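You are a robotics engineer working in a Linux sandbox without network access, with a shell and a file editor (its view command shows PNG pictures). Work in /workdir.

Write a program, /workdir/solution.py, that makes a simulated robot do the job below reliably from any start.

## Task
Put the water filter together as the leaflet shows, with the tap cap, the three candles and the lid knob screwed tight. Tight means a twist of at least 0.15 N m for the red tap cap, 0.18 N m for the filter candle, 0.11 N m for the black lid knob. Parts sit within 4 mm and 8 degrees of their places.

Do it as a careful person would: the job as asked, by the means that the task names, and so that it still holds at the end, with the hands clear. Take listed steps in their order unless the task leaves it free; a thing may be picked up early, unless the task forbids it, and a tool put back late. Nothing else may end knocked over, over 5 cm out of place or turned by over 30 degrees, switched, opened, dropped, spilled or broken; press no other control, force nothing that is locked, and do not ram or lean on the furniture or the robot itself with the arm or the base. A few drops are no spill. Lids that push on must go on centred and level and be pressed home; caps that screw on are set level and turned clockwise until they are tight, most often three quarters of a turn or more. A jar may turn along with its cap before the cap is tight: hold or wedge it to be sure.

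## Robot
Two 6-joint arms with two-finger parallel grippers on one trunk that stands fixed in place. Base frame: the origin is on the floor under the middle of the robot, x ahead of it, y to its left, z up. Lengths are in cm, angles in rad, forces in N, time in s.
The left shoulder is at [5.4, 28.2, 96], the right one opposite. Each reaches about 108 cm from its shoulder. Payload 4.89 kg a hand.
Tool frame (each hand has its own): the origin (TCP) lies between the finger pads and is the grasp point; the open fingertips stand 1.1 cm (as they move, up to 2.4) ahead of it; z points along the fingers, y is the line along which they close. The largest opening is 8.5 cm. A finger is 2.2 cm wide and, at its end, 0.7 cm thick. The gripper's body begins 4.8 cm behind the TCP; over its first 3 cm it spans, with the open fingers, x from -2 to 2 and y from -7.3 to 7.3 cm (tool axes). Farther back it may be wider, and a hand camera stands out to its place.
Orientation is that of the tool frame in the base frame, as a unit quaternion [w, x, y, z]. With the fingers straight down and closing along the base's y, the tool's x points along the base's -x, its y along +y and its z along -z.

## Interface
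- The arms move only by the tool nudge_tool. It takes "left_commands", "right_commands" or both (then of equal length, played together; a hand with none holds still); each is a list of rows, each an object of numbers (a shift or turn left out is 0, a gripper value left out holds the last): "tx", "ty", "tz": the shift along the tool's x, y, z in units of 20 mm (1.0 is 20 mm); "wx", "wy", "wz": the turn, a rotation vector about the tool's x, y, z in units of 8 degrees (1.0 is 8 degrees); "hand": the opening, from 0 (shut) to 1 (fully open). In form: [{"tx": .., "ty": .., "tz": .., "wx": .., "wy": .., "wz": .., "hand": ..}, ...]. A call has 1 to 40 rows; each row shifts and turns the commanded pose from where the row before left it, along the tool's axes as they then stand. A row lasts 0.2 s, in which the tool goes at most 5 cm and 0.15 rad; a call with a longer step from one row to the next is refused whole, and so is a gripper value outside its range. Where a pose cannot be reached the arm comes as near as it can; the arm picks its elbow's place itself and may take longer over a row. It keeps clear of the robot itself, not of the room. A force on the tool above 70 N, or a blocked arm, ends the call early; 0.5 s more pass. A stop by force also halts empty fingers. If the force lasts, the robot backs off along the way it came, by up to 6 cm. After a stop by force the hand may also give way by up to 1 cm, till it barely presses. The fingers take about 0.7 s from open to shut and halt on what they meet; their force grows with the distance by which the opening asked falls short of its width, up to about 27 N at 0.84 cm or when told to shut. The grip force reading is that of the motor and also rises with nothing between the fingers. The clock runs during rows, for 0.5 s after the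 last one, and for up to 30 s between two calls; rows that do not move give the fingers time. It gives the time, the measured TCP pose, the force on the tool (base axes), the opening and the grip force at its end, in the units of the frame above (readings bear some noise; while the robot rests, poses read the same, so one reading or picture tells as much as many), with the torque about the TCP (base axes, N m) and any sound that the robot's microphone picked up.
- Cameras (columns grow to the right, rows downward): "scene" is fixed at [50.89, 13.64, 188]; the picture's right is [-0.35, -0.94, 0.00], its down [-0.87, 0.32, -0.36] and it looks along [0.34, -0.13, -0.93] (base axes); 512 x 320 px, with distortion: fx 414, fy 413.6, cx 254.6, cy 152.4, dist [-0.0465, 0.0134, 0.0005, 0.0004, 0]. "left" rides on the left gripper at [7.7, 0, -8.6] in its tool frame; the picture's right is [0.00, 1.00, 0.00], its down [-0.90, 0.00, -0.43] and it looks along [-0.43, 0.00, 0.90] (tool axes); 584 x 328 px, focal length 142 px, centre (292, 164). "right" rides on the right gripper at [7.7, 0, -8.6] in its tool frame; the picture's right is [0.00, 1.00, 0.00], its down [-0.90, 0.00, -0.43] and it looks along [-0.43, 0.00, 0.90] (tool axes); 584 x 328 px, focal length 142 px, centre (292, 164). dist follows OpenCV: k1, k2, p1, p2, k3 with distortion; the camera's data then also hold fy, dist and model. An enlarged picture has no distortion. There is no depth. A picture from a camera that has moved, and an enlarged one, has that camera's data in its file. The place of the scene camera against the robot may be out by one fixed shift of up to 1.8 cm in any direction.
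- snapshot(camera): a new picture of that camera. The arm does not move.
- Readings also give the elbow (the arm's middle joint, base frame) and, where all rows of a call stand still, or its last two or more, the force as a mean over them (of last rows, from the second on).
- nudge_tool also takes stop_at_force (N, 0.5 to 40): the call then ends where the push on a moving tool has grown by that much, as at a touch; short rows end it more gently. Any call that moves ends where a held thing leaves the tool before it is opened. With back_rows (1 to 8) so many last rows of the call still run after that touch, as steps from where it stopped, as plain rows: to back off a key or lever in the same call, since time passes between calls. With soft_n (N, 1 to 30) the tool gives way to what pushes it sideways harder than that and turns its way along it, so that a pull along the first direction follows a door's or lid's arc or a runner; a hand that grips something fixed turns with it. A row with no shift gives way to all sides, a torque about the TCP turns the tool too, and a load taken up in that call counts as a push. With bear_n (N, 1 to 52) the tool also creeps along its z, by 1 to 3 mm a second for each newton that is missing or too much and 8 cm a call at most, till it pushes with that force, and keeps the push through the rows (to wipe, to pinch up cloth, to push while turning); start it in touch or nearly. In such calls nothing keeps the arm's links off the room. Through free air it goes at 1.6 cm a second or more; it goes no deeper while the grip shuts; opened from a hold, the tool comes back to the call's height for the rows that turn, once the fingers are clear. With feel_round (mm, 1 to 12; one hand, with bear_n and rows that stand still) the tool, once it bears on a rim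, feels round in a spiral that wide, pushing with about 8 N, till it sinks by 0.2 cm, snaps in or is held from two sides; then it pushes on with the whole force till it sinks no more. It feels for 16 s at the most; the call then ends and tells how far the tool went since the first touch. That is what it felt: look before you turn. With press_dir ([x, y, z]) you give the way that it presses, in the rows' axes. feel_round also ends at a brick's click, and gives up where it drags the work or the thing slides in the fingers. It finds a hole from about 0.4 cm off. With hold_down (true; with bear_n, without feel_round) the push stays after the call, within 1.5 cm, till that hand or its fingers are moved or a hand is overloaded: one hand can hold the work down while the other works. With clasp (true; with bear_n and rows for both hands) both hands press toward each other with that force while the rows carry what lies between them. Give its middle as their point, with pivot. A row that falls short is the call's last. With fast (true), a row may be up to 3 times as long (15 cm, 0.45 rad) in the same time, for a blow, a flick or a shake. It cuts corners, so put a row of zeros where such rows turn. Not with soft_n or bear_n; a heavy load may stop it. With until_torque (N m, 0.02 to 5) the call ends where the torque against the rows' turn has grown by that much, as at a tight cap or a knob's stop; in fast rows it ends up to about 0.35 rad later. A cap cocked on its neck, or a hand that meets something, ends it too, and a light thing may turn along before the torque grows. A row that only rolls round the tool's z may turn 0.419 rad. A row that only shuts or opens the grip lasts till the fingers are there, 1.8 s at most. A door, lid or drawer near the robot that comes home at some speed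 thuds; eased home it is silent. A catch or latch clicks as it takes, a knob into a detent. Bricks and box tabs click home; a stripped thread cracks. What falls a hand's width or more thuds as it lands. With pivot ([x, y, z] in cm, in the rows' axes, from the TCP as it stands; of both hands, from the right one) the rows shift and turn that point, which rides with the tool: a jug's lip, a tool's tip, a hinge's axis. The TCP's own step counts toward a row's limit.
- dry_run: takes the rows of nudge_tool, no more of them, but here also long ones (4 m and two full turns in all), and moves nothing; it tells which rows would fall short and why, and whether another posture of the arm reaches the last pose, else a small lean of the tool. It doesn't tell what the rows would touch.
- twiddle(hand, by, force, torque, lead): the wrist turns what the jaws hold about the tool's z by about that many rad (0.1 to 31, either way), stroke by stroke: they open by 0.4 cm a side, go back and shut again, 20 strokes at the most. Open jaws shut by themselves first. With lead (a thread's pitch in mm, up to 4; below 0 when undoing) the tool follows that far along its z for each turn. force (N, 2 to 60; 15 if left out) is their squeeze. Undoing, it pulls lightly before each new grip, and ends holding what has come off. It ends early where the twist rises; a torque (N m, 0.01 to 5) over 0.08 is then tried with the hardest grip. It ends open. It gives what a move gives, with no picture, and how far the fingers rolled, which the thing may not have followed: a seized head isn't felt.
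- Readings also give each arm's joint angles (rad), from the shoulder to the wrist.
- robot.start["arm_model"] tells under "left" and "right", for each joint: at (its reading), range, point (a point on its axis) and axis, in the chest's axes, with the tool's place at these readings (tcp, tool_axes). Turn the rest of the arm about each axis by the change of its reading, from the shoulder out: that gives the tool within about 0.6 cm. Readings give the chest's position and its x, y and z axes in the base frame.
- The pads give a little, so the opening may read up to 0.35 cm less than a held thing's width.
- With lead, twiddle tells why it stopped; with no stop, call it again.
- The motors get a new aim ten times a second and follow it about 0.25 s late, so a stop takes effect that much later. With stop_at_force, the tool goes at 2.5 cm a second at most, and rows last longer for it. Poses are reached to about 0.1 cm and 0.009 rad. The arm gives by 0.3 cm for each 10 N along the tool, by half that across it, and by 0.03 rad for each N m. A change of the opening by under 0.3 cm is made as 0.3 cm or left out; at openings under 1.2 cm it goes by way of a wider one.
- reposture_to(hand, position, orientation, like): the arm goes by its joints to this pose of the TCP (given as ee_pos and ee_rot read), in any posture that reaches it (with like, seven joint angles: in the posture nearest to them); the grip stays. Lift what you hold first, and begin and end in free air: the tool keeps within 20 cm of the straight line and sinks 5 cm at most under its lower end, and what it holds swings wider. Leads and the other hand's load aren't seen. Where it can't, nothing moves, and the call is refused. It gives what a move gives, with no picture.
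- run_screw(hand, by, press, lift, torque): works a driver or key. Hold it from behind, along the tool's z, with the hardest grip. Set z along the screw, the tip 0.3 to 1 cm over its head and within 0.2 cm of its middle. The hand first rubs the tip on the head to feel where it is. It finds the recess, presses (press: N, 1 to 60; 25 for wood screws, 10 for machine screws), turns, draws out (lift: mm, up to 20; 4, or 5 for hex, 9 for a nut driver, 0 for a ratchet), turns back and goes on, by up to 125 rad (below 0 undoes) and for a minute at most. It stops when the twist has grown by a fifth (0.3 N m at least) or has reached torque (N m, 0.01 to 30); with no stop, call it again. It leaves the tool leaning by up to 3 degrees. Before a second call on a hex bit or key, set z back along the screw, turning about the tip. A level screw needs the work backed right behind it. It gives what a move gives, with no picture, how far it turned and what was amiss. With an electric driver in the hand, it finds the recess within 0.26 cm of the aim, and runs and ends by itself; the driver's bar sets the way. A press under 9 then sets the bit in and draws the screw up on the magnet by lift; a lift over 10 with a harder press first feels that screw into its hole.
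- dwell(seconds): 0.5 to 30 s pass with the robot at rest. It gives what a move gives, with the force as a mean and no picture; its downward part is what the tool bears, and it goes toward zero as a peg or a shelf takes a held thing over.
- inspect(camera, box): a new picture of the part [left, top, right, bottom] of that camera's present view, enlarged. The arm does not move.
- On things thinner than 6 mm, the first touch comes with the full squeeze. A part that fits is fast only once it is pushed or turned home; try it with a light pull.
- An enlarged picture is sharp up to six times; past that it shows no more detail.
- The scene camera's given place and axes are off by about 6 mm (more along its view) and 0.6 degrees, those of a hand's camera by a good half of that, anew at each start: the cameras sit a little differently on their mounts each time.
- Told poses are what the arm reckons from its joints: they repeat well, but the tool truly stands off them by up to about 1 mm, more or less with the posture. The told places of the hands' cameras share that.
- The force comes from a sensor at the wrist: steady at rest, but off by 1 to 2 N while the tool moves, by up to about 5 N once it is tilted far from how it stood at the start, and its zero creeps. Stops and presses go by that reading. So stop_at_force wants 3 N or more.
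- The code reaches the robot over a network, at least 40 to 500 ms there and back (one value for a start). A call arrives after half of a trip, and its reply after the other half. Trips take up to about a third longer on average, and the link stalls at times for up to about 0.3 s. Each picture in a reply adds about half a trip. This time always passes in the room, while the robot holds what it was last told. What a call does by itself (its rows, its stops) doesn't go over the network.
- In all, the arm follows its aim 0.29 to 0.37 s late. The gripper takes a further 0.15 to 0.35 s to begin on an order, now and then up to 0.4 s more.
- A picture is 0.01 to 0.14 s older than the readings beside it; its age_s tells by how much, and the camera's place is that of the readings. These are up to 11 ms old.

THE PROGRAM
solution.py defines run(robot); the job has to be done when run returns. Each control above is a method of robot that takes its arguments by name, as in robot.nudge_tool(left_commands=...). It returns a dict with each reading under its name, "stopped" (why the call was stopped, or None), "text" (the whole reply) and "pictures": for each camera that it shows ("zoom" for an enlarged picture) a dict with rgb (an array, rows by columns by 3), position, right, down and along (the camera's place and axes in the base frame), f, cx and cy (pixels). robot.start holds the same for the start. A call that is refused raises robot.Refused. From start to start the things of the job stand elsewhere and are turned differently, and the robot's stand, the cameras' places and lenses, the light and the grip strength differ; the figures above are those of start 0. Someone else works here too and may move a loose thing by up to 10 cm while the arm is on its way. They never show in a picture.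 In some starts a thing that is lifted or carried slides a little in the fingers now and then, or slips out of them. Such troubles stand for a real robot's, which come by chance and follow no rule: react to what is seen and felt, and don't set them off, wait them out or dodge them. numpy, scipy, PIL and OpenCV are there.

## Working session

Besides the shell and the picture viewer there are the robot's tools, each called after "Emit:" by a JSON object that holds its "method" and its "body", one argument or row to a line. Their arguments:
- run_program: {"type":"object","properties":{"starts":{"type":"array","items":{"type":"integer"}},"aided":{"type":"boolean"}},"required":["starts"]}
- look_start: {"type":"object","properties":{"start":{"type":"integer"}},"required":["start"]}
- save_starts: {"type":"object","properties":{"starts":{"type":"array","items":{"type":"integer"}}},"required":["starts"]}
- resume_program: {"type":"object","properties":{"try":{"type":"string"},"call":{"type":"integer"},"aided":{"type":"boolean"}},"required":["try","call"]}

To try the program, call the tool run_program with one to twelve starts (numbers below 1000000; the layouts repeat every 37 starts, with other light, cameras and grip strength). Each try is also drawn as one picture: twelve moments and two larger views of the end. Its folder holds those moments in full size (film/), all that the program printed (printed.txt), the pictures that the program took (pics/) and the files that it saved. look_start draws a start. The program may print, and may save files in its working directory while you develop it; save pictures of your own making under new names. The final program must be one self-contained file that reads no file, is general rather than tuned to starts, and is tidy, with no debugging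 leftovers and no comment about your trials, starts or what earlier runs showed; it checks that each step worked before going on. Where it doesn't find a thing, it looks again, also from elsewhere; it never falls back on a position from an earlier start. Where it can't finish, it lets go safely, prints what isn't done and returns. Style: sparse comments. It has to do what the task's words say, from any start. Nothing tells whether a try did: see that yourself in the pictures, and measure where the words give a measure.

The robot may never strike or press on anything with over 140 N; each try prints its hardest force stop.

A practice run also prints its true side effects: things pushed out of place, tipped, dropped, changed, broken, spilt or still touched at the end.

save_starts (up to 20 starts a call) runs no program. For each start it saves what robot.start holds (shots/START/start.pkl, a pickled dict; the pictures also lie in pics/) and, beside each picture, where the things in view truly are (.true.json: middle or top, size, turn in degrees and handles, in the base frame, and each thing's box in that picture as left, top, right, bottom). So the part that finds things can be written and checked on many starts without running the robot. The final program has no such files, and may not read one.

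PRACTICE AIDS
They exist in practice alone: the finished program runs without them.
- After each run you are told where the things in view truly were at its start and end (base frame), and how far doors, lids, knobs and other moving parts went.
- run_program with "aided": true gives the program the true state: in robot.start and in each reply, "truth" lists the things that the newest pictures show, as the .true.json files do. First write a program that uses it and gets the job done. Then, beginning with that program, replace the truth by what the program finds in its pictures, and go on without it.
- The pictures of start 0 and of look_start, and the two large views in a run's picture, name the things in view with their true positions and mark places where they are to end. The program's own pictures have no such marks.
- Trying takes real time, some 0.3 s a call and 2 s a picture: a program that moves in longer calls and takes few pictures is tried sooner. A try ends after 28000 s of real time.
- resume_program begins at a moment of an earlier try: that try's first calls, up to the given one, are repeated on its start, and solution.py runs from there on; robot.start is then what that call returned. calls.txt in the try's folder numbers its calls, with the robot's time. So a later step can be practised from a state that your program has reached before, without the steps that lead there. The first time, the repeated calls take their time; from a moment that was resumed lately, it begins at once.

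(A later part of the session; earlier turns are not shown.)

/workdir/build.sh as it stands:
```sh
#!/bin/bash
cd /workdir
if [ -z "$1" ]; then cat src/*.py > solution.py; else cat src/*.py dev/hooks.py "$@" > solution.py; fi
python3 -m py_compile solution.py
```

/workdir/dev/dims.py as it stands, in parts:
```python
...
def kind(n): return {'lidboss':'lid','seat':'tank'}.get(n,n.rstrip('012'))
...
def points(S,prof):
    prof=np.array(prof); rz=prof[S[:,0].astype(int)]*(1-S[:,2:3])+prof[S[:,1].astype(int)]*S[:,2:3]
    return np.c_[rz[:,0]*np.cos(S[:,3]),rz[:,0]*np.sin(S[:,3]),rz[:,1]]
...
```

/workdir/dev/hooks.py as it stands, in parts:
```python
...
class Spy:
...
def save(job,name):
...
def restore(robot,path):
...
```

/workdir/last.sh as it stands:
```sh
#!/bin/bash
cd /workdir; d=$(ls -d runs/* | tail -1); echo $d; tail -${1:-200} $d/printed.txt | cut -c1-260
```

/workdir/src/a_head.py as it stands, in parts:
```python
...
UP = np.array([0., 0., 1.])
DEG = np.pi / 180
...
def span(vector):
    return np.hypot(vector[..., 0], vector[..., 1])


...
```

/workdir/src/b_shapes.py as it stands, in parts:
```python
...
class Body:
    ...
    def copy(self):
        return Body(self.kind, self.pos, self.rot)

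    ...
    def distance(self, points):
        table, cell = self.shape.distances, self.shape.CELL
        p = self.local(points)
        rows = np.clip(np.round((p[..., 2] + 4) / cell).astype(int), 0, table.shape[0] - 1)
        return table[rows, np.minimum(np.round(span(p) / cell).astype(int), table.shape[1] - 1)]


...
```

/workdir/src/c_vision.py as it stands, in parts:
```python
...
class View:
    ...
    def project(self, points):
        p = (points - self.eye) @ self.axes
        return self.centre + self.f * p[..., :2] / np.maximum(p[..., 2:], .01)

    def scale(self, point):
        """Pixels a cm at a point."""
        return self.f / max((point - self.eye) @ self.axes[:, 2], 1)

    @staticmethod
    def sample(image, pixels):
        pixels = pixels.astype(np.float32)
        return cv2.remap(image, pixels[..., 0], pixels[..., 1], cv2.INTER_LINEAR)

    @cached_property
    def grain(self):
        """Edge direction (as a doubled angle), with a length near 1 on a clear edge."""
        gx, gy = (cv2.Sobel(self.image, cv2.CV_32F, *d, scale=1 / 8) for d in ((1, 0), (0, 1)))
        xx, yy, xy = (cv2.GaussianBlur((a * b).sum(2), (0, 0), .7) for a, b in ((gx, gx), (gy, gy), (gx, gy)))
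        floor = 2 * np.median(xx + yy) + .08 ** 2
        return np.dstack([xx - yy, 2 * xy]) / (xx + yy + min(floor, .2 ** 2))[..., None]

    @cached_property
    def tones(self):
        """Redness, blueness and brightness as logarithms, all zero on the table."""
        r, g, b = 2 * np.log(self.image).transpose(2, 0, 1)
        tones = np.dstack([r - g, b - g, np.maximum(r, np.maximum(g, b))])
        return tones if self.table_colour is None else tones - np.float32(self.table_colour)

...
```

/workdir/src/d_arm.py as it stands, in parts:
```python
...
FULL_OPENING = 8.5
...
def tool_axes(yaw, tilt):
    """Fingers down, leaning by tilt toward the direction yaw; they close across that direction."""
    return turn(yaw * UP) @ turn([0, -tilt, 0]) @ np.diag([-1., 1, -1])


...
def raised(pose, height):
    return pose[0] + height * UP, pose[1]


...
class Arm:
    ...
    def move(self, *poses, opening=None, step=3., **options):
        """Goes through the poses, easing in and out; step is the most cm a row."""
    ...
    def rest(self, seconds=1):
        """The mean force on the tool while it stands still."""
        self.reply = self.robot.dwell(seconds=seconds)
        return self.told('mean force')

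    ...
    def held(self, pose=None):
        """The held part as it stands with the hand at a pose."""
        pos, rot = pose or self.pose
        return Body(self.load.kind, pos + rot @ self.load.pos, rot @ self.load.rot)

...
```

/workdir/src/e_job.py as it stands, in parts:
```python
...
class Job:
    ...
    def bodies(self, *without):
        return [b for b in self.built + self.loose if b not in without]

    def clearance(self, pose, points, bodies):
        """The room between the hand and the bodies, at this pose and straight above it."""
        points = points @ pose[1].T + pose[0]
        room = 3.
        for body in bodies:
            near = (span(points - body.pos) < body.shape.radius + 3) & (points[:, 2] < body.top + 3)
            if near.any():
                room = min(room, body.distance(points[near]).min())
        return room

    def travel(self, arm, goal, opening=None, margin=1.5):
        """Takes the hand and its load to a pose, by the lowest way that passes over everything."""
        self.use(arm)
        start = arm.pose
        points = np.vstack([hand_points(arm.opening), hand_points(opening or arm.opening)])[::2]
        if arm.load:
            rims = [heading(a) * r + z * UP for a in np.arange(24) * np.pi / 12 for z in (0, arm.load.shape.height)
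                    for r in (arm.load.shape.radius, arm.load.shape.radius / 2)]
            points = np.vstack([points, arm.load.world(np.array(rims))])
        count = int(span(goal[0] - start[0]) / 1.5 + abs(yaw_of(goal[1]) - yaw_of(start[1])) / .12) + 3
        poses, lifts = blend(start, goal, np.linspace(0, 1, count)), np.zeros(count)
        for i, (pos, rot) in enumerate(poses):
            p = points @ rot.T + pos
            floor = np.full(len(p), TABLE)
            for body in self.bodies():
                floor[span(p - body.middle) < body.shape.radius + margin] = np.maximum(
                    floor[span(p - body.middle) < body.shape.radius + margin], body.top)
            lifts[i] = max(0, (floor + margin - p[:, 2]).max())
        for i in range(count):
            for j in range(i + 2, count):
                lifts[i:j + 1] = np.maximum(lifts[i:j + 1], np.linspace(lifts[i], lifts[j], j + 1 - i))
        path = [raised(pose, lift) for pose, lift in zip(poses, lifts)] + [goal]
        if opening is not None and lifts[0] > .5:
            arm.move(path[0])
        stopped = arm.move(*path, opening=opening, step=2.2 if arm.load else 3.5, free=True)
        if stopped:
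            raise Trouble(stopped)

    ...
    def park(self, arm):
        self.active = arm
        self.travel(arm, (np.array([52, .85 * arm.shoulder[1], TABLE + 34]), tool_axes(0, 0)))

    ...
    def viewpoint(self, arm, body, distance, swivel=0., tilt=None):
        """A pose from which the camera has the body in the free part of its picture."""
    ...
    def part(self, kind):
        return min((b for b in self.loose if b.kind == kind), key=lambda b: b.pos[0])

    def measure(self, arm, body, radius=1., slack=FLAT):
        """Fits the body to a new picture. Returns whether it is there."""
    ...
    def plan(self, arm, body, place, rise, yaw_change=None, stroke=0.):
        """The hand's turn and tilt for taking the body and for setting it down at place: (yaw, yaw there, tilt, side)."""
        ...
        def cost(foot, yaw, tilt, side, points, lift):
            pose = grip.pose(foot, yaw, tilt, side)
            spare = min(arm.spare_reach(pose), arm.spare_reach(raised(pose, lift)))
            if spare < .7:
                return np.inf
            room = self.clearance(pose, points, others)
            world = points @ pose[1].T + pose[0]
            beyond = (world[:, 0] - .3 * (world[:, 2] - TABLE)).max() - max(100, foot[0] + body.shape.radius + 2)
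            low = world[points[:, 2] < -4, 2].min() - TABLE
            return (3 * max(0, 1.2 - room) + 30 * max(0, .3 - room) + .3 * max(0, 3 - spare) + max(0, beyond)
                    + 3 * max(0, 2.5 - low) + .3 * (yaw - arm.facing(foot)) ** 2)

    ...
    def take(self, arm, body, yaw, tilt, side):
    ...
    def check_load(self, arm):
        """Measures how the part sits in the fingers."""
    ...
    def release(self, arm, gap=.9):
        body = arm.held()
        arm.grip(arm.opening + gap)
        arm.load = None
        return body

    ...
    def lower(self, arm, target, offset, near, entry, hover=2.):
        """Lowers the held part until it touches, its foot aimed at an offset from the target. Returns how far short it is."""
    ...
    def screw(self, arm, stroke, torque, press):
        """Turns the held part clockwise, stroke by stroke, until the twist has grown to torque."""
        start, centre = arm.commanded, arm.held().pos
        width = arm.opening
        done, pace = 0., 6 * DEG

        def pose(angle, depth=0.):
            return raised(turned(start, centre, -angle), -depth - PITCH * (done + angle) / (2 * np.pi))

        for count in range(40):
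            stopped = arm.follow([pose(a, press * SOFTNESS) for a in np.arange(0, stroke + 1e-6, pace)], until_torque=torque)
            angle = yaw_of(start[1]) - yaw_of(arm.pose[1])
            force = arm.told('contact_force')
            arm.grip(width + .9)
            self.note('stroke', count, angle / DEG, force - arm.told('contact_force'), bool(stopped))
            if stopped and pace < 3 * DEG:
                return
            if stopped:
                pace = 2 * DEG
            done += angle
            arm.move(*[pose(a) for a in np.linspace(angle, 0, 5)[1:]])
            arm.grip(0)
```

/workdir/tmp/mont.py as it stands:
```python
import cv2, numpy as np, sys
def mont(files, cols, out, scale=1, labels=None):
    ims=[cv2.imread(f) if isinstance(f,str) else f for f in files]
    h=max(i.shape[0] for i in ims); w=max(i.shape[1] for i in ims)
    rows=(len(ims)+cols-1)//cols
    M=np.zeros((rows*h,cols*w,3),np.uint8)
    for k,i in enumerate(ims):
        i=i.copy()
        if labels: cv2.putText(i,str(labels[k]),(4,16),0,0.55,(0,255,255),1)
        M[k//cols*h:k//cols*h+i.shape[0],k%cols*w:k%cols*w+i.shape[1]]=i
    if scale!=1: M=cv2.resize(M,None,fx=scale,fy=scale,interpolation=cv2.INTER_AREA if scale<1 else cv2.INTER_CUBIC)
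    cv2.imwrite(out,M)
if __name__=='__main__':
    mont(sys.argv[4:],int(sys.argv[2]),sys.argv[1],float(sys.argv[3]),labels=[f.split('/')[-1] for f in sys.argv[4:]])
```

```bash
cd /workdir && ./last.sh | head -42; python3 tmp/mont.py tmp/m.png 4 .7 $(ls $(ls -d runs/* | tail -1)/v*.jpg | tail -8)
```

```text
runs/020_start0
470 measure washer [86.23  1.33 86.98] lean 0.1 0.70 0.83 [ 0.27  0.31 -0.  ]
471 measure stud [86.3   1.36 87.  ] lean 0.0 0.85 1.00 [0.07 0.03 0.  ]
471 plan candle (1.10 0.07 1.05 0.17 0)
473 measure candle [ 75.45 -23.9   74.  ] lean 0.0 0.71 1.00 [-0.07 -0.36  0.  ]
476 measure candle [ 75.44 -23.9   74.  ] lean 0.0 0.76 1.00 [-0.02 -0.   -0.  ]
479 width 3.51 26.6 [-0.64  1.4  -1.41]
482 load candle [ 75.45 -23.94  75.49] lean 0.4 0.74 0.88 [0.01 0.02 0.05]
484 load candle [86.18  1.42 91.96] lean 0.3 0.69 0.88 [-0.03  0.01  0.05]
485 measure stud [86.24  1.38 87.  ] lean 0.0 0.64 0.57 [-0.06  0.02  0.  ]
487 over [-0.03  0.02  1.94] [-0.08  2.34 -1.68]
489 down [-0.06  0.01  0.84] [-0.13  1.85 -0.87] True
0.8431120419418647
495 stroke 1 89.57 [5.4 1.1 3.5] False
515 stroke 6 89.00 [ 5.3 -0.3  1.7] False
535 stroke 11 88.38 [5.8 0.4 3.4] False
555 stroke 16 2.67 [-0.4 -0.1  0.3] True
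557 measure candle [85.9   1.12 87.49] lean 0.1 0.78 1.00 [-0.27 -0.47 -0.01]
559 measure washer [85.34 -5.86 86.95] lean 0.2 0.76 0.89 [-0.13  0.15 -0.  ]
560 measure stud [85.35 -5.79 87.  ] lean 0.0 0.78 1.00 [0.02 0.07 0.  ]
560 plan candle (0.35 0.08 1.15 0.00 0)
562 measure candle [ 82.95 -22.46  74.  ] lean 0.0 0.71 1.00 [-0.08 -0.37  0.  ]
565 measure candle [ 82.94 -22.44  74.  ] lean 0.0 0.73 1.00 [-0.01  0.03 -0.  ]
568 width 3.51 27.2 [-1.04  1.5  -1.73]
571 load candle [ 82.92 -22.45  75.45] lean 0.5 0.73 0.91 [-0.01 -0.    0.04]
573 load candle [85.37 -5.81 91.92] lean 0.5 0.72 0.91 [-0.02  0.01  0.05]
574 measure stud [85.35 -5.87 87.  ] lean 0.0 0.73 0.16 [-0.   -0.08  0.  ]
576 over [ 0.09 -0.    1.93] [-0.03  0.92 -1.98]
578 down [0.07 0.01 0.72] [-0.85  1.53 -1.64] True
0.7234894444890188
584 stroke 1 89.91 [ 0.7 -0.6  2.7] False
604 stroke 6 90.05 [-2.   4.2  4.2] False
624 stroke 11 89.69 [-3.2  4.5  2.3] False
644 stroke 16 11.01 [-0.1 -0.3  1.8] True
646 measure candle [85.31 -5.7  87.52] lean 0.4 0.68 1.00 [-0.05 -0.01  0.02]
== state candles call 646 t 1503.3
649 measure plate [87.56 -2.53 85.7 ] lean 0.0 0.86 0.82 [-0.17  0.02  0.  ]
649 plan ring (9.75 0.19 -1.58 0.00 -1)
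651 measure ring [73.04 41.2  74.  ] lean 0.0 0.96 0.79 [ 0.31 -0.29  0.  ]
654 measure ring [73.05 41.17 74.  ] lean 0.0 0.93 0.72 [ 0.01 -0.03  0.  ]
657 width 0.80 26.7 [ 0.51 -0.38  0.39]
660 load ring [72.96 41.07 75.55] lean 0.5 0.91 0.65 [ 0.09 -0.04 -0.02]
```

View /workdir/tmp/m.png

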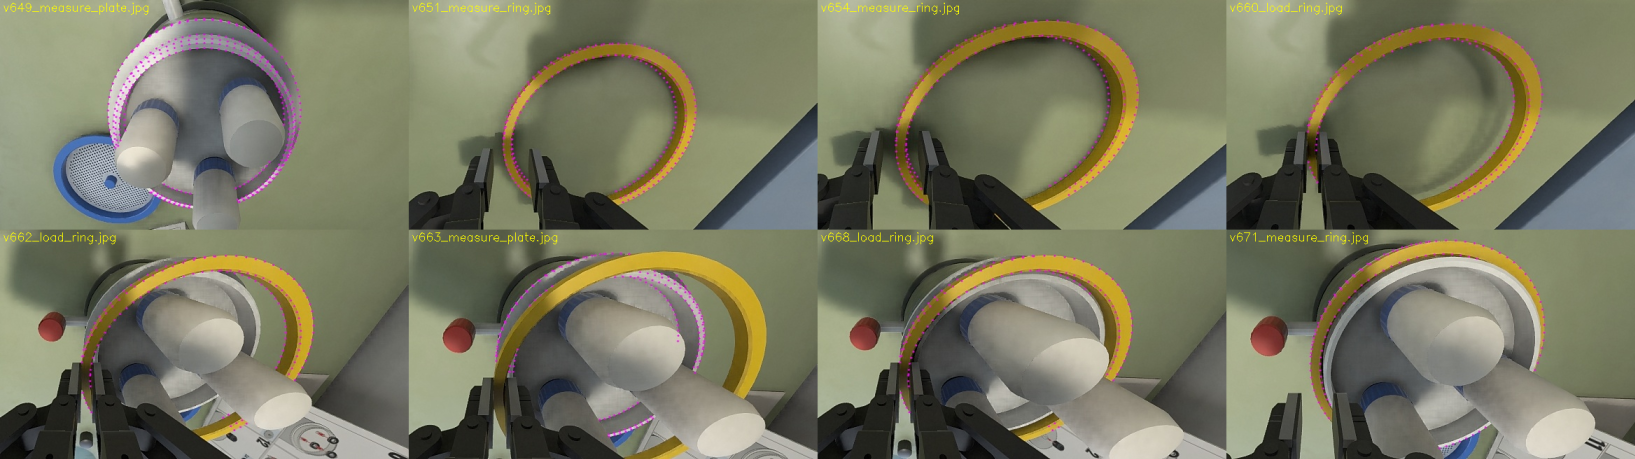

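```bash
cd /workdir && python3 - <<'E'
p='src/e_job.py'; s=open(p).read()
s=s.replace("start, centre = arm.commanded, arm.held().pos","start, centre = arm.commanded, arm.held(arm.commanded).pos")
old=s[s.index("    def clearance"):s.index("    def travel")]
new='''    @staticmethod
    def crowding(points, bodies):
        """A cost that grows as the points, or the room straight above them, come near the bodies."""
        cost = 0.
        for body in bodies:
            near = (span(points - body.pos) < body.shape.radius + 1.5) & (points[:, 2] < body.top + 1.5)
            if near.any():
                room = body.distance(points[near]).min()
                cost += 3 * max(0, 1.2 - room) + 30 * max(0, .3 - room)
        return cost

'''
s=s.replace(old,new)
s=s.replace("            room = self.clearance(pose, points, others)\n","")
s=s.replace("return (3 * max(0, 1.2 - room) + 30 * max(0, .3 - room) + .3","return (self.crowding(world, others) + .3")
open(p,'w').write(s)
E
cat > dev/x2.py <<'E'
def run(robot):
    robot=Spy(robot); job=restore(robot,'/workdir/runs/020_start0/state_ring.pkl')
    plate=job.plate
    def rebase(arm,body,dist):
        job.travel(arm,job.viewpoint(arm,body,dist,tilt=10*DEG),opening=FULL_OPENING)
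        old=body.pos.copy(); job.measure(arm,body,.6)
        for b in job.built:
            if b is not body: b.pos+=body.pos-old
    def put(arm,kind,target,off,entry,rise,dist):
        rebase(arm,target,dist)
        c=job.part(kind)
        yaw,yaw2,tilt,side=job.plan(arm,c,target.pos+off*UP,rise)
        job.take(arm,c,yaw,tilt,side)
        print(job.lower(arm,target,off*UP,tool_axes(yaw2,tilt),entry,hover=2))
        p=arm.commanded
        for d in (.3,.6): arm.move(raised(p,-d)); print(d,arm.rest(.5),arm.held().pos)
        arm.move(p)
        job.check_load(arm); b=job.release(arm,.9); job.travel(arm,raised(arm.pose,4))
        job.measure(arm,b,.1,(.1,.1,1,.1,.1,1e-4))
        job.built.append(b); save(job,kind[:5]); return b
    up=put(job.right,'upper tank',plate,2.18,.92,8.5,24)
    sv=put(job.right,'sieve',up,8.6,1.4,3.5,24)
    lid=put(job.left,'lid',sv,1.08,.7,3,20)
E
./build.sh dev/x2.py
```

```text
(no output)
```

Emit:
{"method": "resume_program", "body": {
  "try": "020_start0",
  "call": 671
}}

```text
start 0: the program ran to its end; ended at 1724 s after 90 calls; force stops 0; side effects: none; picture: runs/021_start0/film.png
truly, at the start (base frame, cm): steel lower tank middle [85.5, -2.3, 80.2], turned -93.0 degrees; orange valve pin middle [68.8, -12.5, 75.7], turned -77.0 degrees; mineral cartridge middle [70.5, -31.2, 77.4], turned -113.0 degrees; candle plate middle [93.1, 17.5, 75.6], turned -85.0 degrees; black washer middle [105.7, 37.7, 75.5], turned -69.0 degrees; black washer middle [99.6, 35.4, 75.5], turned -69.0 degrees; black washer middle [93.5, 33.1, 75.5], turned -69.0 degrees; yellow sealing ring middle [73.3, 41.2, 74.4], turned -98.0 degrees; clear upper tank middle [75.5, -43.8, 79.0], turned -91.0 degrees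; blue sieve middle [95.6, -20.2, 74.9], turned -90.0 degrees; steel lid middle [70.0, 17.1, 76.1], turned -87.0 degrees; red tap cap middle [66.9, -21.1, 75.5], turned -102.0 degrees; filter candle middle [73.8, -15.4, 77.6], turned -83.0 degrees; filter candle middle [82.9, -22.4, 77.6], turned -122.0 degrees; filter candle middle [75.5, -23.9, 77.6], turned -96.0 degrees; black lid knob middle [80.1, -32.7, 75.2], turned -90.0 degrees
truly, at the end (base frame, cm): steel lower tank middle [85.1, -2.4, 80.2], turned -91.0 degrees; candle plate middle [87.7, -2.5, 87.3], turned -97.0 degrees; black washer middle [85.3, -5.7, 87.2], turned 160.0 degrees; yellow sealing ring middle [87.6, -2.5, 87.4], turned 161.0 degrees; clear upper tank middle [87.7, -2.5, 92.9], turned -92.0 degrees; blue sieve middle [87.7, -2.6, 97.4], turned -79.0 degrees; steel lid middle [87.7, -2.6, 99.7], turned -97.0 degrees; red tap cap middle [75.7, -2.3, 81.0], turned -77.0 degrees; filter candle middle [85.3, -5.7, 91.1], turned -72.0 degrees; filter candle middle [86.2, 1.2, 91.1], turned -41.0 degrees; black lid knob middle [80.1, -32.7, 75.2], turned -90.0 degrees
easure plate [87.76 -2.58 85.7 ] lean 0.0 0.61 0.60 [ 0.01 -0.06 -0.  ]
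691 over [0.01 0.   1.22] [ 0.93  0.28 -2.35]
693 down [ 0.   -0.02 -0.02] [ 0.58  1.11 -1.09] True
-0.0234673328837971
0.3 [0.51 0.94 2.39] [87.75 -2.55 87.86]
0.6 [0.49 0.82 7.4 ] [87.76 -2.56 87.85]
699 load upper tank [87.72 -2.59 87.86] lean 0.2 0.46 0.50 [ 0.01  0.   -0.01]
702 measure upper tank [87.75 -2.59 87.8 ] lean 0.3 0.50 0.57 [ 0.04 -0.01 -0.07]
== state upper call 702 t 1614.7
704 measure upper tank [87.74 -2.55 87.8 ] lean 0.3 0.47 0.70 [-0.    0.04  0.  ]
704 plan sieve (0.79 0.09 0.30 0.26 0)
706 measure sieve [ 95.57 -20.28  74.09] lean 0.0 0.83 0.86 [-0.04 -0.02 -0.  ]
709 measure sieve [ 95.57 -20.29  74.09] lean 0.0 0.71 0.72 [ 0.   -0.02 -0.  ]
710 grasp error [ 0.04 -0.07 -0.02] [ 1.11 -0.46 -0.69]
712 width 1.60 27.0 [ 0.62 -0.45 -2.25]
714 lifted [ 1.54 -0.16 -2.91] 1.60
715 load sieve [ 95.56 -20.18  75.44] lean 0.7 0.79 0.66 [-0.05  0.03  0.11]
717 load sieve [87.82 -2.53 99.79] lean 0.6 0.76 0.66 [-0.06 -0.    0.  ]
718 measure upper tank [87.72 -2.57 87.8 ] lean 0.3 0.52 0.28 [-0.02 -0.02  0.  ]
720 over [ 0.03 -0.03  1.74] [ 0.23 -0.3  -1.98]
722 down [ 0.03 -0.01  0.07] [ 1.13 -0.2  -0.74] True
0.07148322498139237
0.3 [ 1.37 -0.18  4.49] [87.75 -2.58 96.47]
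0.6 [ 1.59 -0.15  9.18] [87.75 -2.58 96.47]
728 load sieve [87.71 -2.57 96.49] lean 0.8 0.81 0.65 [ 0.02 -0.01  0.  ]
731 measure sieve [87.73 -2.58 96.48] lean 0.3 0.84 0.85 [ 0.02 -0.   -0.01]
== state sieve call 731 t 1665.9
734 measure sieve [87.53 -2.61 96.48] lean 0.3 0.93 1.00 [-0.2  -0.03  0.  ]
734 plan lid (1.05 -0.17 -0.36 0.35 0)
736 measure lid [69.79 17.04 74.  ] lean 0.0 0.86 0.96 [ 0.36 -0.27  0.  ]
739 measure lid [69.79 17.05 74.  ] lean 0.0 0.86 0.88 [0.   0.01 0.  ]
740 grasp error [ 0.04  0.04 -0.01] [1.4  0.01 0.36]
742 width 2.53 27.1 [ 1.11 -0.06  0.38]
744 lifted [ 1.43 -0.19 -2.54] 2.53
745 load lid [69.84 16.97 75.54] lean 0.1 0.87 0.79 [ 0.   -0.02 -0.03]
747 load lid [ 87.58  -2.64 100.3 ] lean 0.2 0.78 0.79 [ 0.  0. -0.]
748 measure sieve [87.54 -2.66 96.48] lean 0.3 0.93 0.13 [ 0.01 -0.05  0.  ]
750 over [ 0.01 -0.01  1.16] [ 1.05  0.02 -1.37]
752 down [ 0.07 -0.04  0.01] [ 0.64  0.23 -0.25] True
0.014394588097118799
0.3 [1.6  0.03 4.85] [87.53 -2.62 97.56]
0.6 [ 1.87 -0.05  9.34] [87.55 -2.61 97.56]
758 load lid [87.53 -2.64 97.61] lean 0.1 0.79 0.79 [-0. -0. -0.]
761 measure lid [87.54 -2.65 97.61] lean 0.1 0.84 0.93 [ 0.   -0.01 -0.01]
== state lid call 761 t 1723.2
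```

```bash
cd /workdir && ./last.sh | head -32; python3 tmp/mont.py tmp/m.png 4 .7 $(ls $(ls -d runs/* | tail -1)/v*.jpg)
```

```text
runs/021_start0
675 measure plate [87.75 -2.52 85.7 ] lean 0.0 0.81 0.55 [ 0.17  0.01 -0.  ]
675 plan upper tank (0.34 -0.21 -0.22 0.09 -1)
677 measure upper tank [ 75.53 -43.87  74.  ] lean 0.0 0.43 0.90 [ 0.07 -0.47 -0.  ]
680 measure upper tank [ 75.53 -43.92  74.  ] lean 0.0 0.36 0.82 [-0.01 -0.05 -0.  ]
681 grasp error [ 0.02 -0.09 -0.09] [ 0.16  0.3  -0.83]
683 width 0.36 23.0 [ 0.06  0.43 -0.94]
685 lifted [ 0.18  0.58 -2.91] 0.36
686 load upper tank [ 75.58 -43.82  75.46] lean 0.4 0.43 0.77 [-0.01  0.06  0.1 ]
688 load upper tank [87.73 -2.58 90.76] lean 0.2 0.43 0.69 [-0.01 -0.08 -0.06]
689 measure plate [87.76 -2.58 85.7 ] lean 0.0 0.61 0.60 [ 0.01 -0.06 -0.  ]
691 over [0.01 0.   1.22] [ 0.93  0.28 -2.35]
693 down [ 0.   -0.02 -0.02] [ 0.58  1.11 -1.09] True
-0.0234673328837971
0.3 [0.51 0.94 2.39] [87.75 -2.55 87.86]
0.6 [0.49 0.82 7.4 ] [87.76 -2.56 87.85]
699 load upper tank [87.72 -2.59 87.86] lean 0.2 0.46 0.50 [ 0.01  0.   -0.01]
702 measure upper tank [87.75 -2.59 87.8 ] lean 0.3 0.50 0.57 [ 0.04 -0.01 -0.07]
== state upper call 702 t 1614.7
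704 measure upper tank [87.74 -2.55 87.8 ] lean 0.3 0.47 0.70 [-0.    0.04  0.  ]
704 plan sieve (0.79 0.09 0.30 0.26 0)
706 measure sieve [ 95.57 -20.28  74.09] lean 0.0 0.83 0.86 [-0.04 -0.02 -0.  ]
709 measure sieve [ 95.57 -20.29  74.09] lean 0.0 0.71 0.72 [ 0.   -0.02 -0.  ]
710 grasp error [ 0.04 -0.07 -0.02] [ 1.11 -0.46 -0.69]
712 width 1.60 27.0 [ 0.62 -0.45 -2.25]
714 lifted [ 1.54 -0.16 -2.91] 1.60
715 load sieve [ 95.56 -20.18  75.44] lean 0.7 0.79 0.66 [-0.05  0.03  0.11]
717 load sieve [87.82 -2.53 99.79] lean 0.6 0.76 0.66 [-0.06 -0.    0.  ]
718 measure upper tank [87.72 -2.57 87.8 ] lean 0.3 0.52 0.28 [-0.02 -0.02  0.  ]
720 over [ 0.03 -0.03  1.74] [ 0.23 -0.3  -1.98]
722 down [ 0.03 -0.01  0.07] [ 1.13 -0.2  -0.74] True
0.07148322498139237
```

View /workdir/tmp/m.png

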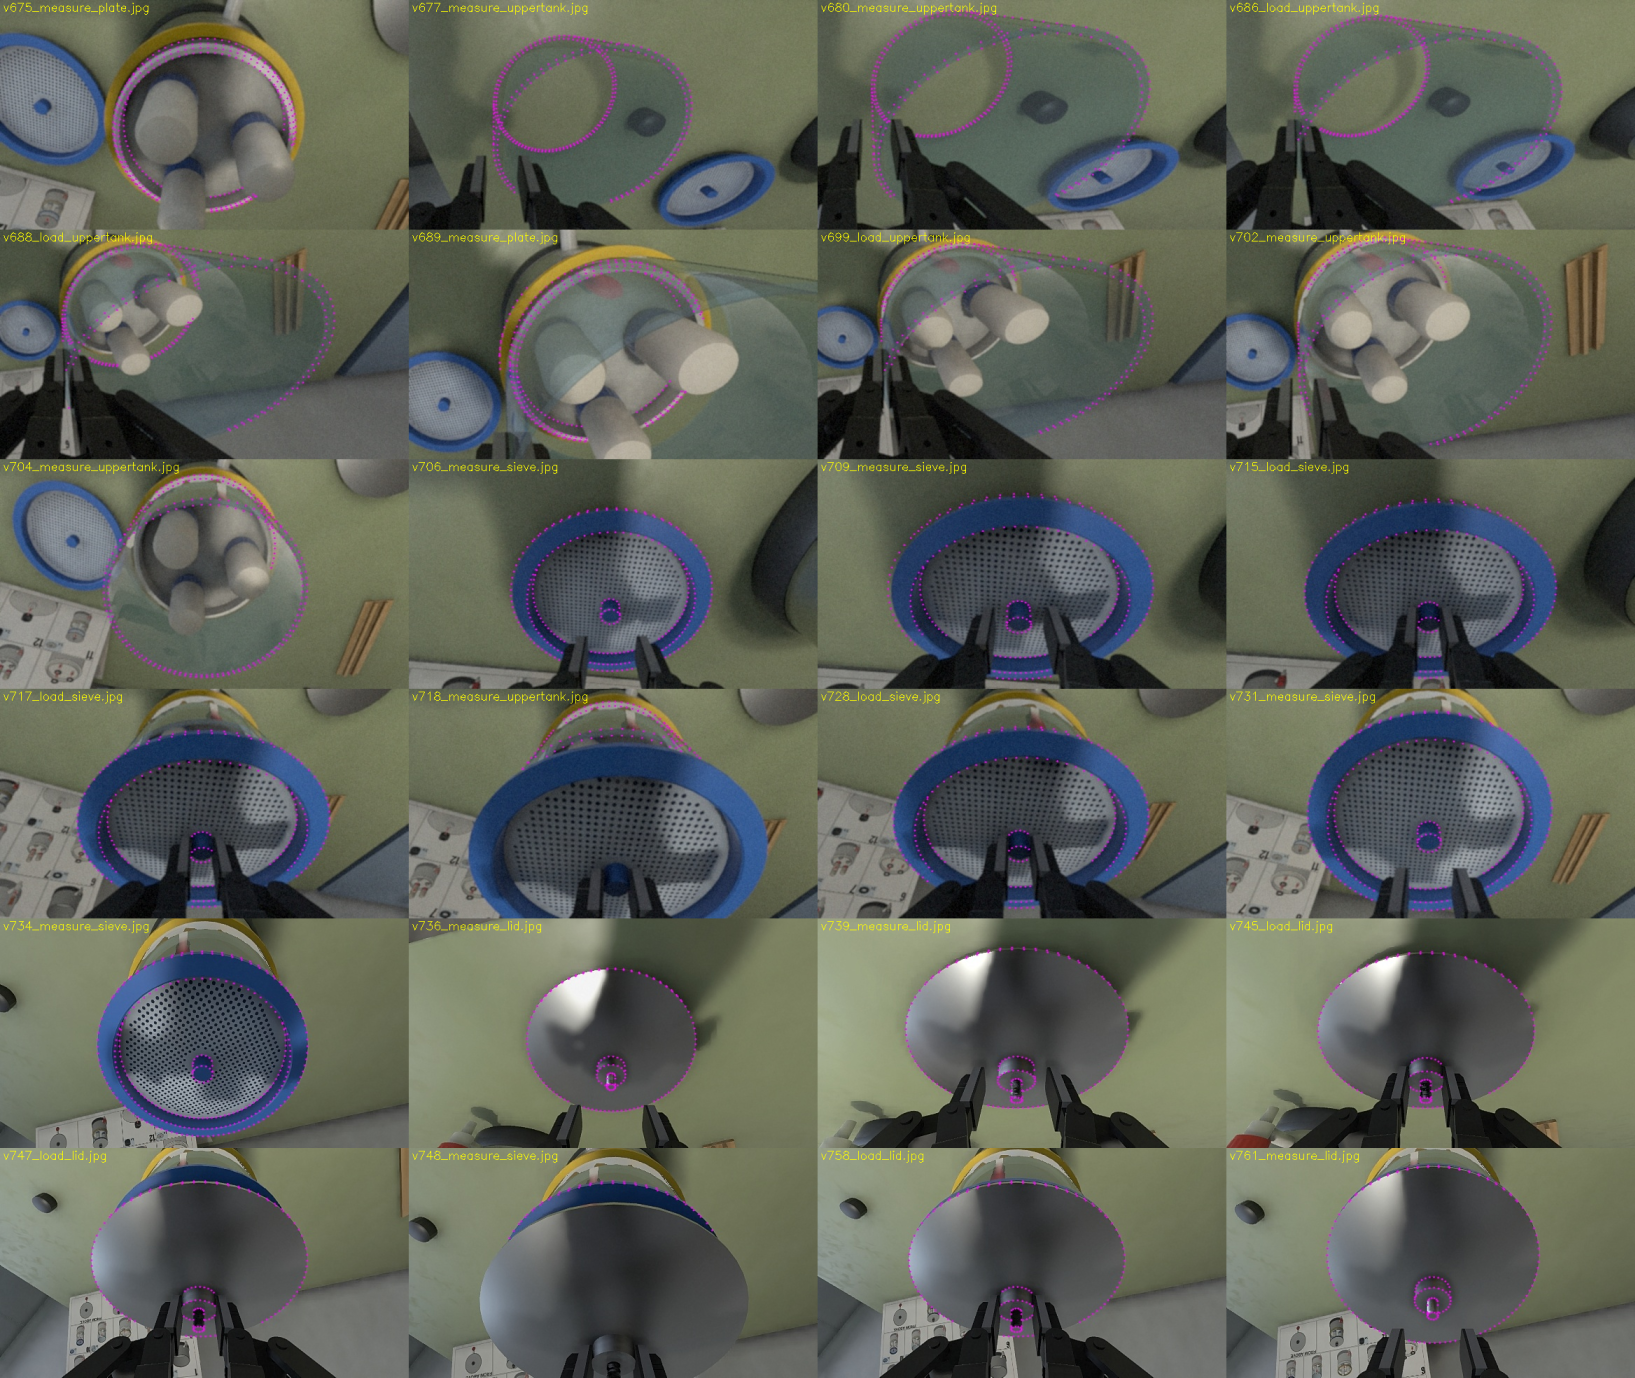

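```bash
cd /workdir && cat > dev/x2.py <<'E'
def run(robot):
    robot=Spy(robot); job=restore(robot,'/workdir/runs/021_start0/state_lid.pkl')
    def rebase(arm,body,dist):
        job.travel(arm,job.viewpoint(arm,body,dist,tilt=10*DEG),opening=FULL_OPENING)
        old=body.pos.copy(); job.measure(arm,body,.6)
        for b in job.built:
            if b is not body: b.pos+=body.pos-old
    lid=job.built[-1]; arm=job.right
    rebase(arm,lid,19)
    c=job.part('knob')
    yaw,yaw2,tilt,side=job.plan(arm,c,lid.pos+2.8*UP,4,stroke=90*DEG)
    job.take(arm,c,yaw,tilt,side)
    print(job.lower(arm,lid,2.8*UP,tool_axes(yaw2,tilt),1.4,hover=2))
    save(job,'knobtouch')
    job.screw(arm,90*DEG,.25,14)
    b=arm.held(); arm.load=None; job.travel(arm,raised(arm.pose,4)); b.pos[2]=lid.pos[2]+2.8
    job.measure(arm,b,.1,(.3,.3,2,1e-4,1e-4,1e-4)); job.built.append(b)
    job.park(arm)
E
./build.sh dev/x2.py
```

```text
(no output)
```

Emit:
{"method": "resume_program", "body": {
  "try": "021_start0",
  "call": 761
}}

```text
start 0: the program ran to its end; ended at 2080 s after 119 calls; force stops 0; side effects: none; picture: runs/022_start0/film.png
truly, at the start (base frame, cm): steel lower tank middle [85.5, -2.3, 80.2], turned -93.0 degrees; orange valve pin middle [68.8, -12.5, 75.7], turned -77.0 degrees; mineral cartridge middle [70.5, -31.2, 77.4], turned -113.0 degrees; candle plate middle [93.1, 17.5, 75.6], turned -85.0 degrees; black washer middle [105.7, 37.7, 75.5], turned -69.0 degrees; black washer middle [99.6, 35.4, 75.5], turned -69.0 degrees; black washer middle [93.5, 33.1, 75.5], turned -69.0 degrees; yellow sealing ring middle [73.3, 41.2, 74.4], turned -98.0 degrees; clear upper tank middle [75.5, -43.8, 79.0], turned -91.0 degrees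; blue sieve middle [95.6, -20.2, 74.9], turned -90.0 degrees; steel lid middle [70.0, 17.1, 76.1], turned -87.0 degrees; red tap cap middle [66.9, -21.1, 75.5], turned -102.0 degrees; filter candle middle [73.8, -15.4, 77.6], turned -83.0 degrees; filter candle middle [82.9, -22.4, 77.6], turned -122.0 degrees; filter candle middle [75.5, -23.9, 77.6], turned -96.0 degrees; black lid knob middle [80.1, -32.7, 75.2], turned -90.0 degrees
truly, at the end (base frame, cm): steel lower tank middle [85.3, -2.6, 80.2], turned -91.0 degrees; candle plate middle [87.9, -2.7, 87.3], turned -97.0 degrees; yellow sealing ring middle [87.9, -2.8, 87.4], turned 159.0 degrees; clear upper tank middle [88.0, -2.8, 92.9], turned -86.0 degrees; blue sieve middle [87.8, -2.8, 97.4], turned -71.0 degrees; steel lid middle [87.7, -2.7, 99.7], turned -160.0 degrees; red tap cap middle [75.9, -2.4, 81.0], turned -77.0 degrees; filter candle middle [91.9, -3.2, 91.1], turned -37.0 degrees; filter candle middle [85.5, -5.9, 91.1], turned -72.0 degrees; filter candle middle [86.3, 0.9, 91.1], turned -41.0 degrees; black lid knob middle [87.7, -2.7, 101.7], turned -103.0 degrees
765 measure lid [87.74 -2.59 97.61] lean 0.1 0.75 1.00 [ 0.2   0.06 -0.  ]
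765 plan knob (2.05 -0.05 1.17 0.35 0)
767 measure knob [ 80.08 -32.74  74.  ] lean 0.0 0.72 1.00 [-0.09 -0.29 -0.  ]
770 measure knob [ 80.07 -32.74  74.  ] lean 0.0 0.58 1.00 [-0. -0. -0.]
771 grasp error [ 0.11 -0.05 -0.01] [ 0.56 -0.12 -1.45]
773 width 3.19 26.8 [ 0.62 -0.09 -1.35]
775 lifted [ 0.99 -0.18 -1.59] 3.19
776 load knob [ 80.2  -32.66  75.31] lean 1.0 0.62 0.68 [-0.07  0.03  0.2 ]
778 load knob [ 87.84  -2.35 103.67] lean 0.1 0.68 0.69 [-0.13  0.01  0.17]
779 measure lid [87.7  -2.56 97.61] lean 0.1 0.81 0.87 [-0.03  0.04 -0.  ]
781 over [0.06 0.04 1.74] [-0.32  0.34 -0.83]
783 down [0.08 0.02 1.2 ] [ 1.05  0.16 -1.05] True
1.2218006953278717
== state knobtouch call 783 t 1769.6
785 stroke 0 89.88 [ 0.3  0.1 -3.3] False
789 stroke 1 89.71 [1.7 0.5 9.5] False
793 stroke 2 89.74 [-1.4  1.2  7.3] False
797 stroke 3 89.70 [1.2 0.3 7.8] False
801 stroke 4 89.45 [-0.2  3.8  8. ] False
805 stroke 5 89.44 [-0.5  3.   7.5] False
809 stroke 6 89.45 [-0.2  3.6  7.4] False
813 stroke 7 89.42 [-2.5  5.5  6.4] False
817 stroke 8 89.40 [-3.2  5.5  8.3] False
821 stroke 9 89.04 [-5.2  6.9  9.7] False
825 stroke 10 89.33 [-2.2  7.4 10. ] False
829 stroke 11 89.00 [-3.9  6.6 10.8] False
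833 stroke 12 89.16 [-5.5  8.  11.2] False
837 stroke 13 89.13 [-4.4  6.9 10.3] False
841 stroke 14 88.76 [-4.2  6.1 12. ] False
845 stroke 15 88.97 [-4.6  5.8 11.1] False
849 stroke 16 89.19 [-4.8  5.9 12.4] False
853 stroke 17 89.17 [-5.1  5.2 11.2] False
857 stroke 18 89.31 [-2.4  4.2 12.6] False
861 stroke 19 89.06 [-4.3  6.3 12.3] False
865 stroke 20 88.99 [-5.5  6.  13.5] False
869 stroke 21 88.91 [-3.6  5.6 13.4] False
873 stroke 22 77.48 [-1.8 -1.3  2.3] True
877 stroke 23 6.76 [0.1 0.1 0.9] True
879 measure knob [ 87.68  -2.66 100.37] lean 0.8 0.67 1.00 [-0.06 -0.06 -0.04]
```

```bash
cd /workdir && ./last.sh | head -12; python3 tmp/mont.py tmp/m.png 4 .7 $(ls $(ls -d runs/* | tail -1)/v*.jpg)
```

```text
runs/022_start0
765 measure lid [87.74 -2.59 97.61] lean 0.1 0.75 1.00 [ 0.2   0.06 -0.  ]
765 plan knob (2.05 -0.05 1.17 0.35 0)
767 measure knob [ 80.08 -32.74  74.  ] lean 0.0 0.72 1.00 [-0.09 -0.29 -0.  ]
770 measure knob [ 80.07 -32.74  74.  ] lean 0.0 0.58 1.00 [-0. -0. -0.]
771 grasp error [ 0.11 -0.05 -0.01] [ 0.56 -0.12 -1.45]
773 width 3.19 26.8 [ 0.62 -0.09 -1.35]
775 lifted [ 0.99 -0.18 -1.59] 3.19
776 load knob [ 80.2  -32.66  75.31] lean 1.0 0.62 0.68 [-0.07  0.03  0.2 ]
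778 load knob [ 87.84  -2.35 103.67] lean 0.1 0.68 0.69 [-0.13  0.01  0.17]
779 measure lid [87.7  -2.56 97.61] lean 0.1 0.81 0.87 [-0.03  0.04 -0.  ]
781 over [0.06 0.04 1.74] [-0.32  0.34 -0.83]
```

View /workdir/tmp/m.png

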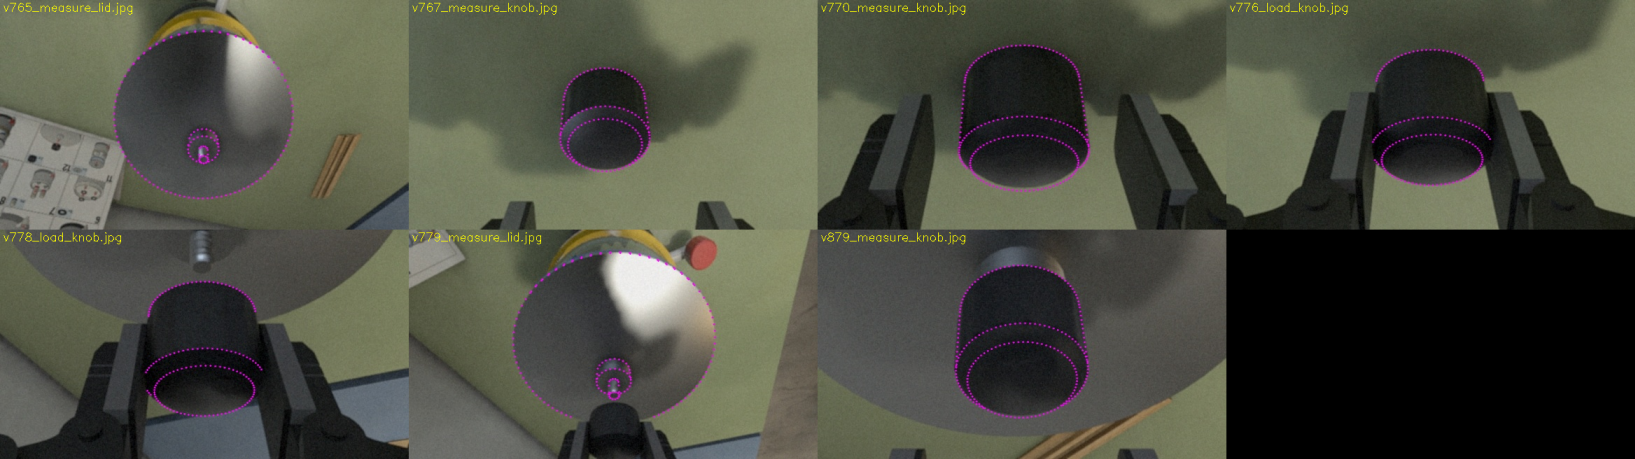

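```bash
cd /workdir && cat > dev/x2.py <<'E'
def run(robot):
    robot=Spy(robot); job=restore(robot,'/workdir/runs/022_start0/state_knobtouch.pkl')
    arm=job.right
    def tr(tag):
        r=robot.inspect(camera='right',box=[142,60,442,228])
        T=r['truth']; T=T['things'] if isinstance(T,dict) else T
        print(tag,arm.held().pos,*[(t['name'][-5:],t['centre'],t['yaw'],t['tilt']) for t in T if t['name'] in('black lid knob','steel lid')])
    tr('start')
    def note(s,w,*a):
        if w=='stroke': tr('%d %.0f %s %s'%a)
    Job.note=note
    job.screw(arm,90*DEG,.25,6)
E
./build.sh dev/x2.py
```

```text
(no output)
```

Emit:
{"method": "resume_program", "body": {
  "try": "022_start0",
  "call": 783,
  "aided": true
}}

```text
start 0: the program ran to its end; ended at 2174 s after 139 calls; force stops 0; side effects: none; picture: runs/023_start0/film.png
truly, at the start (base frame, cm): steel lower tank middle [85.5, -2.3, 80.2], turned -93.0 degrees; orange valve pin middle [68.8, -12.5, 75.7], turned -77.0 degrees; mineral cartridge middle [70.5, -31.2, 77.4], turned -113.0 degrees; candle plate middle [93.1, 17.5, 75.6], turned -85.0 degrees; black washer middle [105.7, 37.7, 75.5], turned -69.0 degrees; black washer middle [99.6, 35.4, 75.5], turned -69.0 degrees; black washer middle [93.5, 33.1, 75.5], turned -69.0 degrees; yellow sealing ring middle [73.3, 41.2, 74.4], turned -98.0 degrees; clear upper tank middle [75.5, -43.8, 79.0], turned -91.0 degrees; blue sieve middle [95.6, -20.2, 74.9], turned -90.0 degrees; steel lid middle [70.0, 17.1, 76.1], turned -87.0 degrees; red tap cap middle [66.9, -21.1, 75.5], turned -102.0 degrees; filter candle middle [73.8, -15.4, 77.6], turned -83.0 degrees; filter candle middle [82.9, -22.4, 77.6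], turned -122.0 degrees; filter candle middle [75.5, -23.9, 77.6], turned -96.0 degrees; black lid knob middle [80.1, -32.7, 75.2], turned -90.0 degrees
truly, at the end (base frame, cm): steel lower tank middle [85.2, -2.5, 80.2], turned -91.0 degrees; candle plate middle [87.8, -2.7, 87.3], turned -97.0 degrees; yellow sealing ring middle [87.8, -2.8, 87.4], turned 159.0 degrees; clear upper tank middle [87.8, -2.8, 92.9], turned -95.0 degrees; blue sieve middle [87.9, -2.8, 97.4], turned -138.0 degrees; steel lid middle [88.0, -2.8, 99.7], turned 80.0 degrees; red tap cap middle [75.8, -2.3, 81.0], turned -77.0 degrees; filter candle middle [85.4, -5.9, 91.1], turned -72.0 degrees; filter candle middle [86.2, 1.0, 91.1], turned -41.0 degrees; black lid knob middle [88.0, -2.8, 101.7], turned 68.0 degrees
 False [ 87.91  -3.01 101.51] ('l lid', [88.0, -2.9, 99.7], -98.0, 0) (' knob', [88.0, -2.9, 101.9], -108.0, 0)
9 89 [-2.9  4.9  5.2] False [ 87.9   -2.92 101.43] ('l lid', [88.0, -2.9, 99.7], -98.0, 0) (' knob', [88.0, -2.9, 101.9], 163.0, 0)
10 89 [-2.5  3.9  4.5] False [ 87.92  -3.02 101.47] ('l lid', [88.0, -2.9, 99.7], -98.0, 0) (' knob', [88.0, -2.9, 101.9], 73.0, 0)
11 89 [-3.1  4.5  4.5] False [ 87.93  -3.09 101.47] ('l lid', [88.0, -2.9, 99.7], -98.0, 0) (' knob', [88.0, -2.9, 101.8], -18.0, 0)
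12 89 [-2.7  5.   5.9] False [ 88.04  -3.34 101.43] ('l lid', [87.9, -3.0, 99.7], -97.0, 0) (' knob', [87.9, -3.0, 101.8], -81.0, 0)
13 89 [-3.8  5.2  6.8] False [ 88.01  -3.26 101.5 ] ('l lid', [88.0, -3.0, 99.7], -96.0, 0) (' knob', [88.0, -3.0, 101.8], -129.0, 0)
14 89 [-3.8  4.8  7.9] False [ 88.04  -3.41 101.49] ('l lid', [87.9, -3.0, 99.7], -95.0, 0) (' knob', [87.9, -3.0, 101.8], -158.0, 0)
15 89 [-4.3  5.6  9.2] False [ 88.17  -3.52 101.5 ] ('l lid', [87.7, -2.9, 99.7], -94.0, 0) (' knob', [87.7, -2.9, 101.8], 172.0, 0)
16 89 [-2.3  4.9  8.2] False [ 88.2   -3.67 101.42] ('l lid', [88.4, -3.5, 100.0], -94.0, 3) (' knob', [88.5, -3.6, 102.1], 146.0, 3)
17 89 [-3.1  2.   6.3] False [ 88.22  -3.84 101.22] ('l lid', [88.3, -3.7, 100.1], -94.0, 3) (' knob', [88.4, -3.9, 102.1], 55.0, 3)
18 89 [-0.8  1.6  3.3] False [ 88.36  -3.94 101.15] ('l lid', [88.3, -3.9, 100.1], -94.0, 3) (' knob', [88.4, -4.0, 102.1], -34.0, 3)
19 89 [ 0.3 -0.1  3.8] False [ 88.43  -4.02 100.85] ('l lid', [88.3, -3.9, 100.1], -116.0, 3) (' knob', [88.4, -4.0, 102.1], -125.0, 3)
20 89 [0.1 1.5 5.3] False [ 88.46  -4.07 101.08] ('l lid', [88.5, -4.0, 100.1], 160.0, 4) (' knob', [88.5, -4.1, 102.1], 148.0, 4)
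21 64 [-1.2  0.1  0.6] True [ 88.51  -4.15 101.05] ('l lid', [88.5, -4.0, 100.1], 95.0, 4) (' knob', [88.6, -4.1, 102.1], 83.0, 4)
22 89 [-0.3 -1.1  5.7] False [ 87.84  -2.6  100.55] ('l lid', [87.7, -2.6, 99.7], 6.0, 0) (' knob', [87.7, -2.6, 101.7], -6.0, 0)
23 89 [ 1.4 -0.6  6.1] False [ 87.85  -2.74 100.48] ('l lid', [87.8, -2.7, 99.7], -83.0, 0) (' knob', [87.8, -2.7, 101.7], -95.0, 0)
24 89 [-0.6 -0.6  5.4] False [ 87.91  -2.75 100.45] ('l lid', [87.8, -2.7, 99.7], -172.0, 0) (' knob', [87.8, -2.7, 101.7], 176.0, 0)
25 89 [ 1.6 -0.8  4.1] False [ 87.95  -2.88 100.42] ('l lid', [87.9, -2.9, 99.7], 98.0, 0) (' knob', [87.9, -2.9, 101.7], 86.0, 0)
26 19 [ 0.2 -0.7  1. ] True [ 88.01  -2.77 100.41] ('l lid', [88.0, -2.8, 99.7], 80.0, 0) (' knob', [88.0, -2.8, 101.7], 68.0, 0)
```

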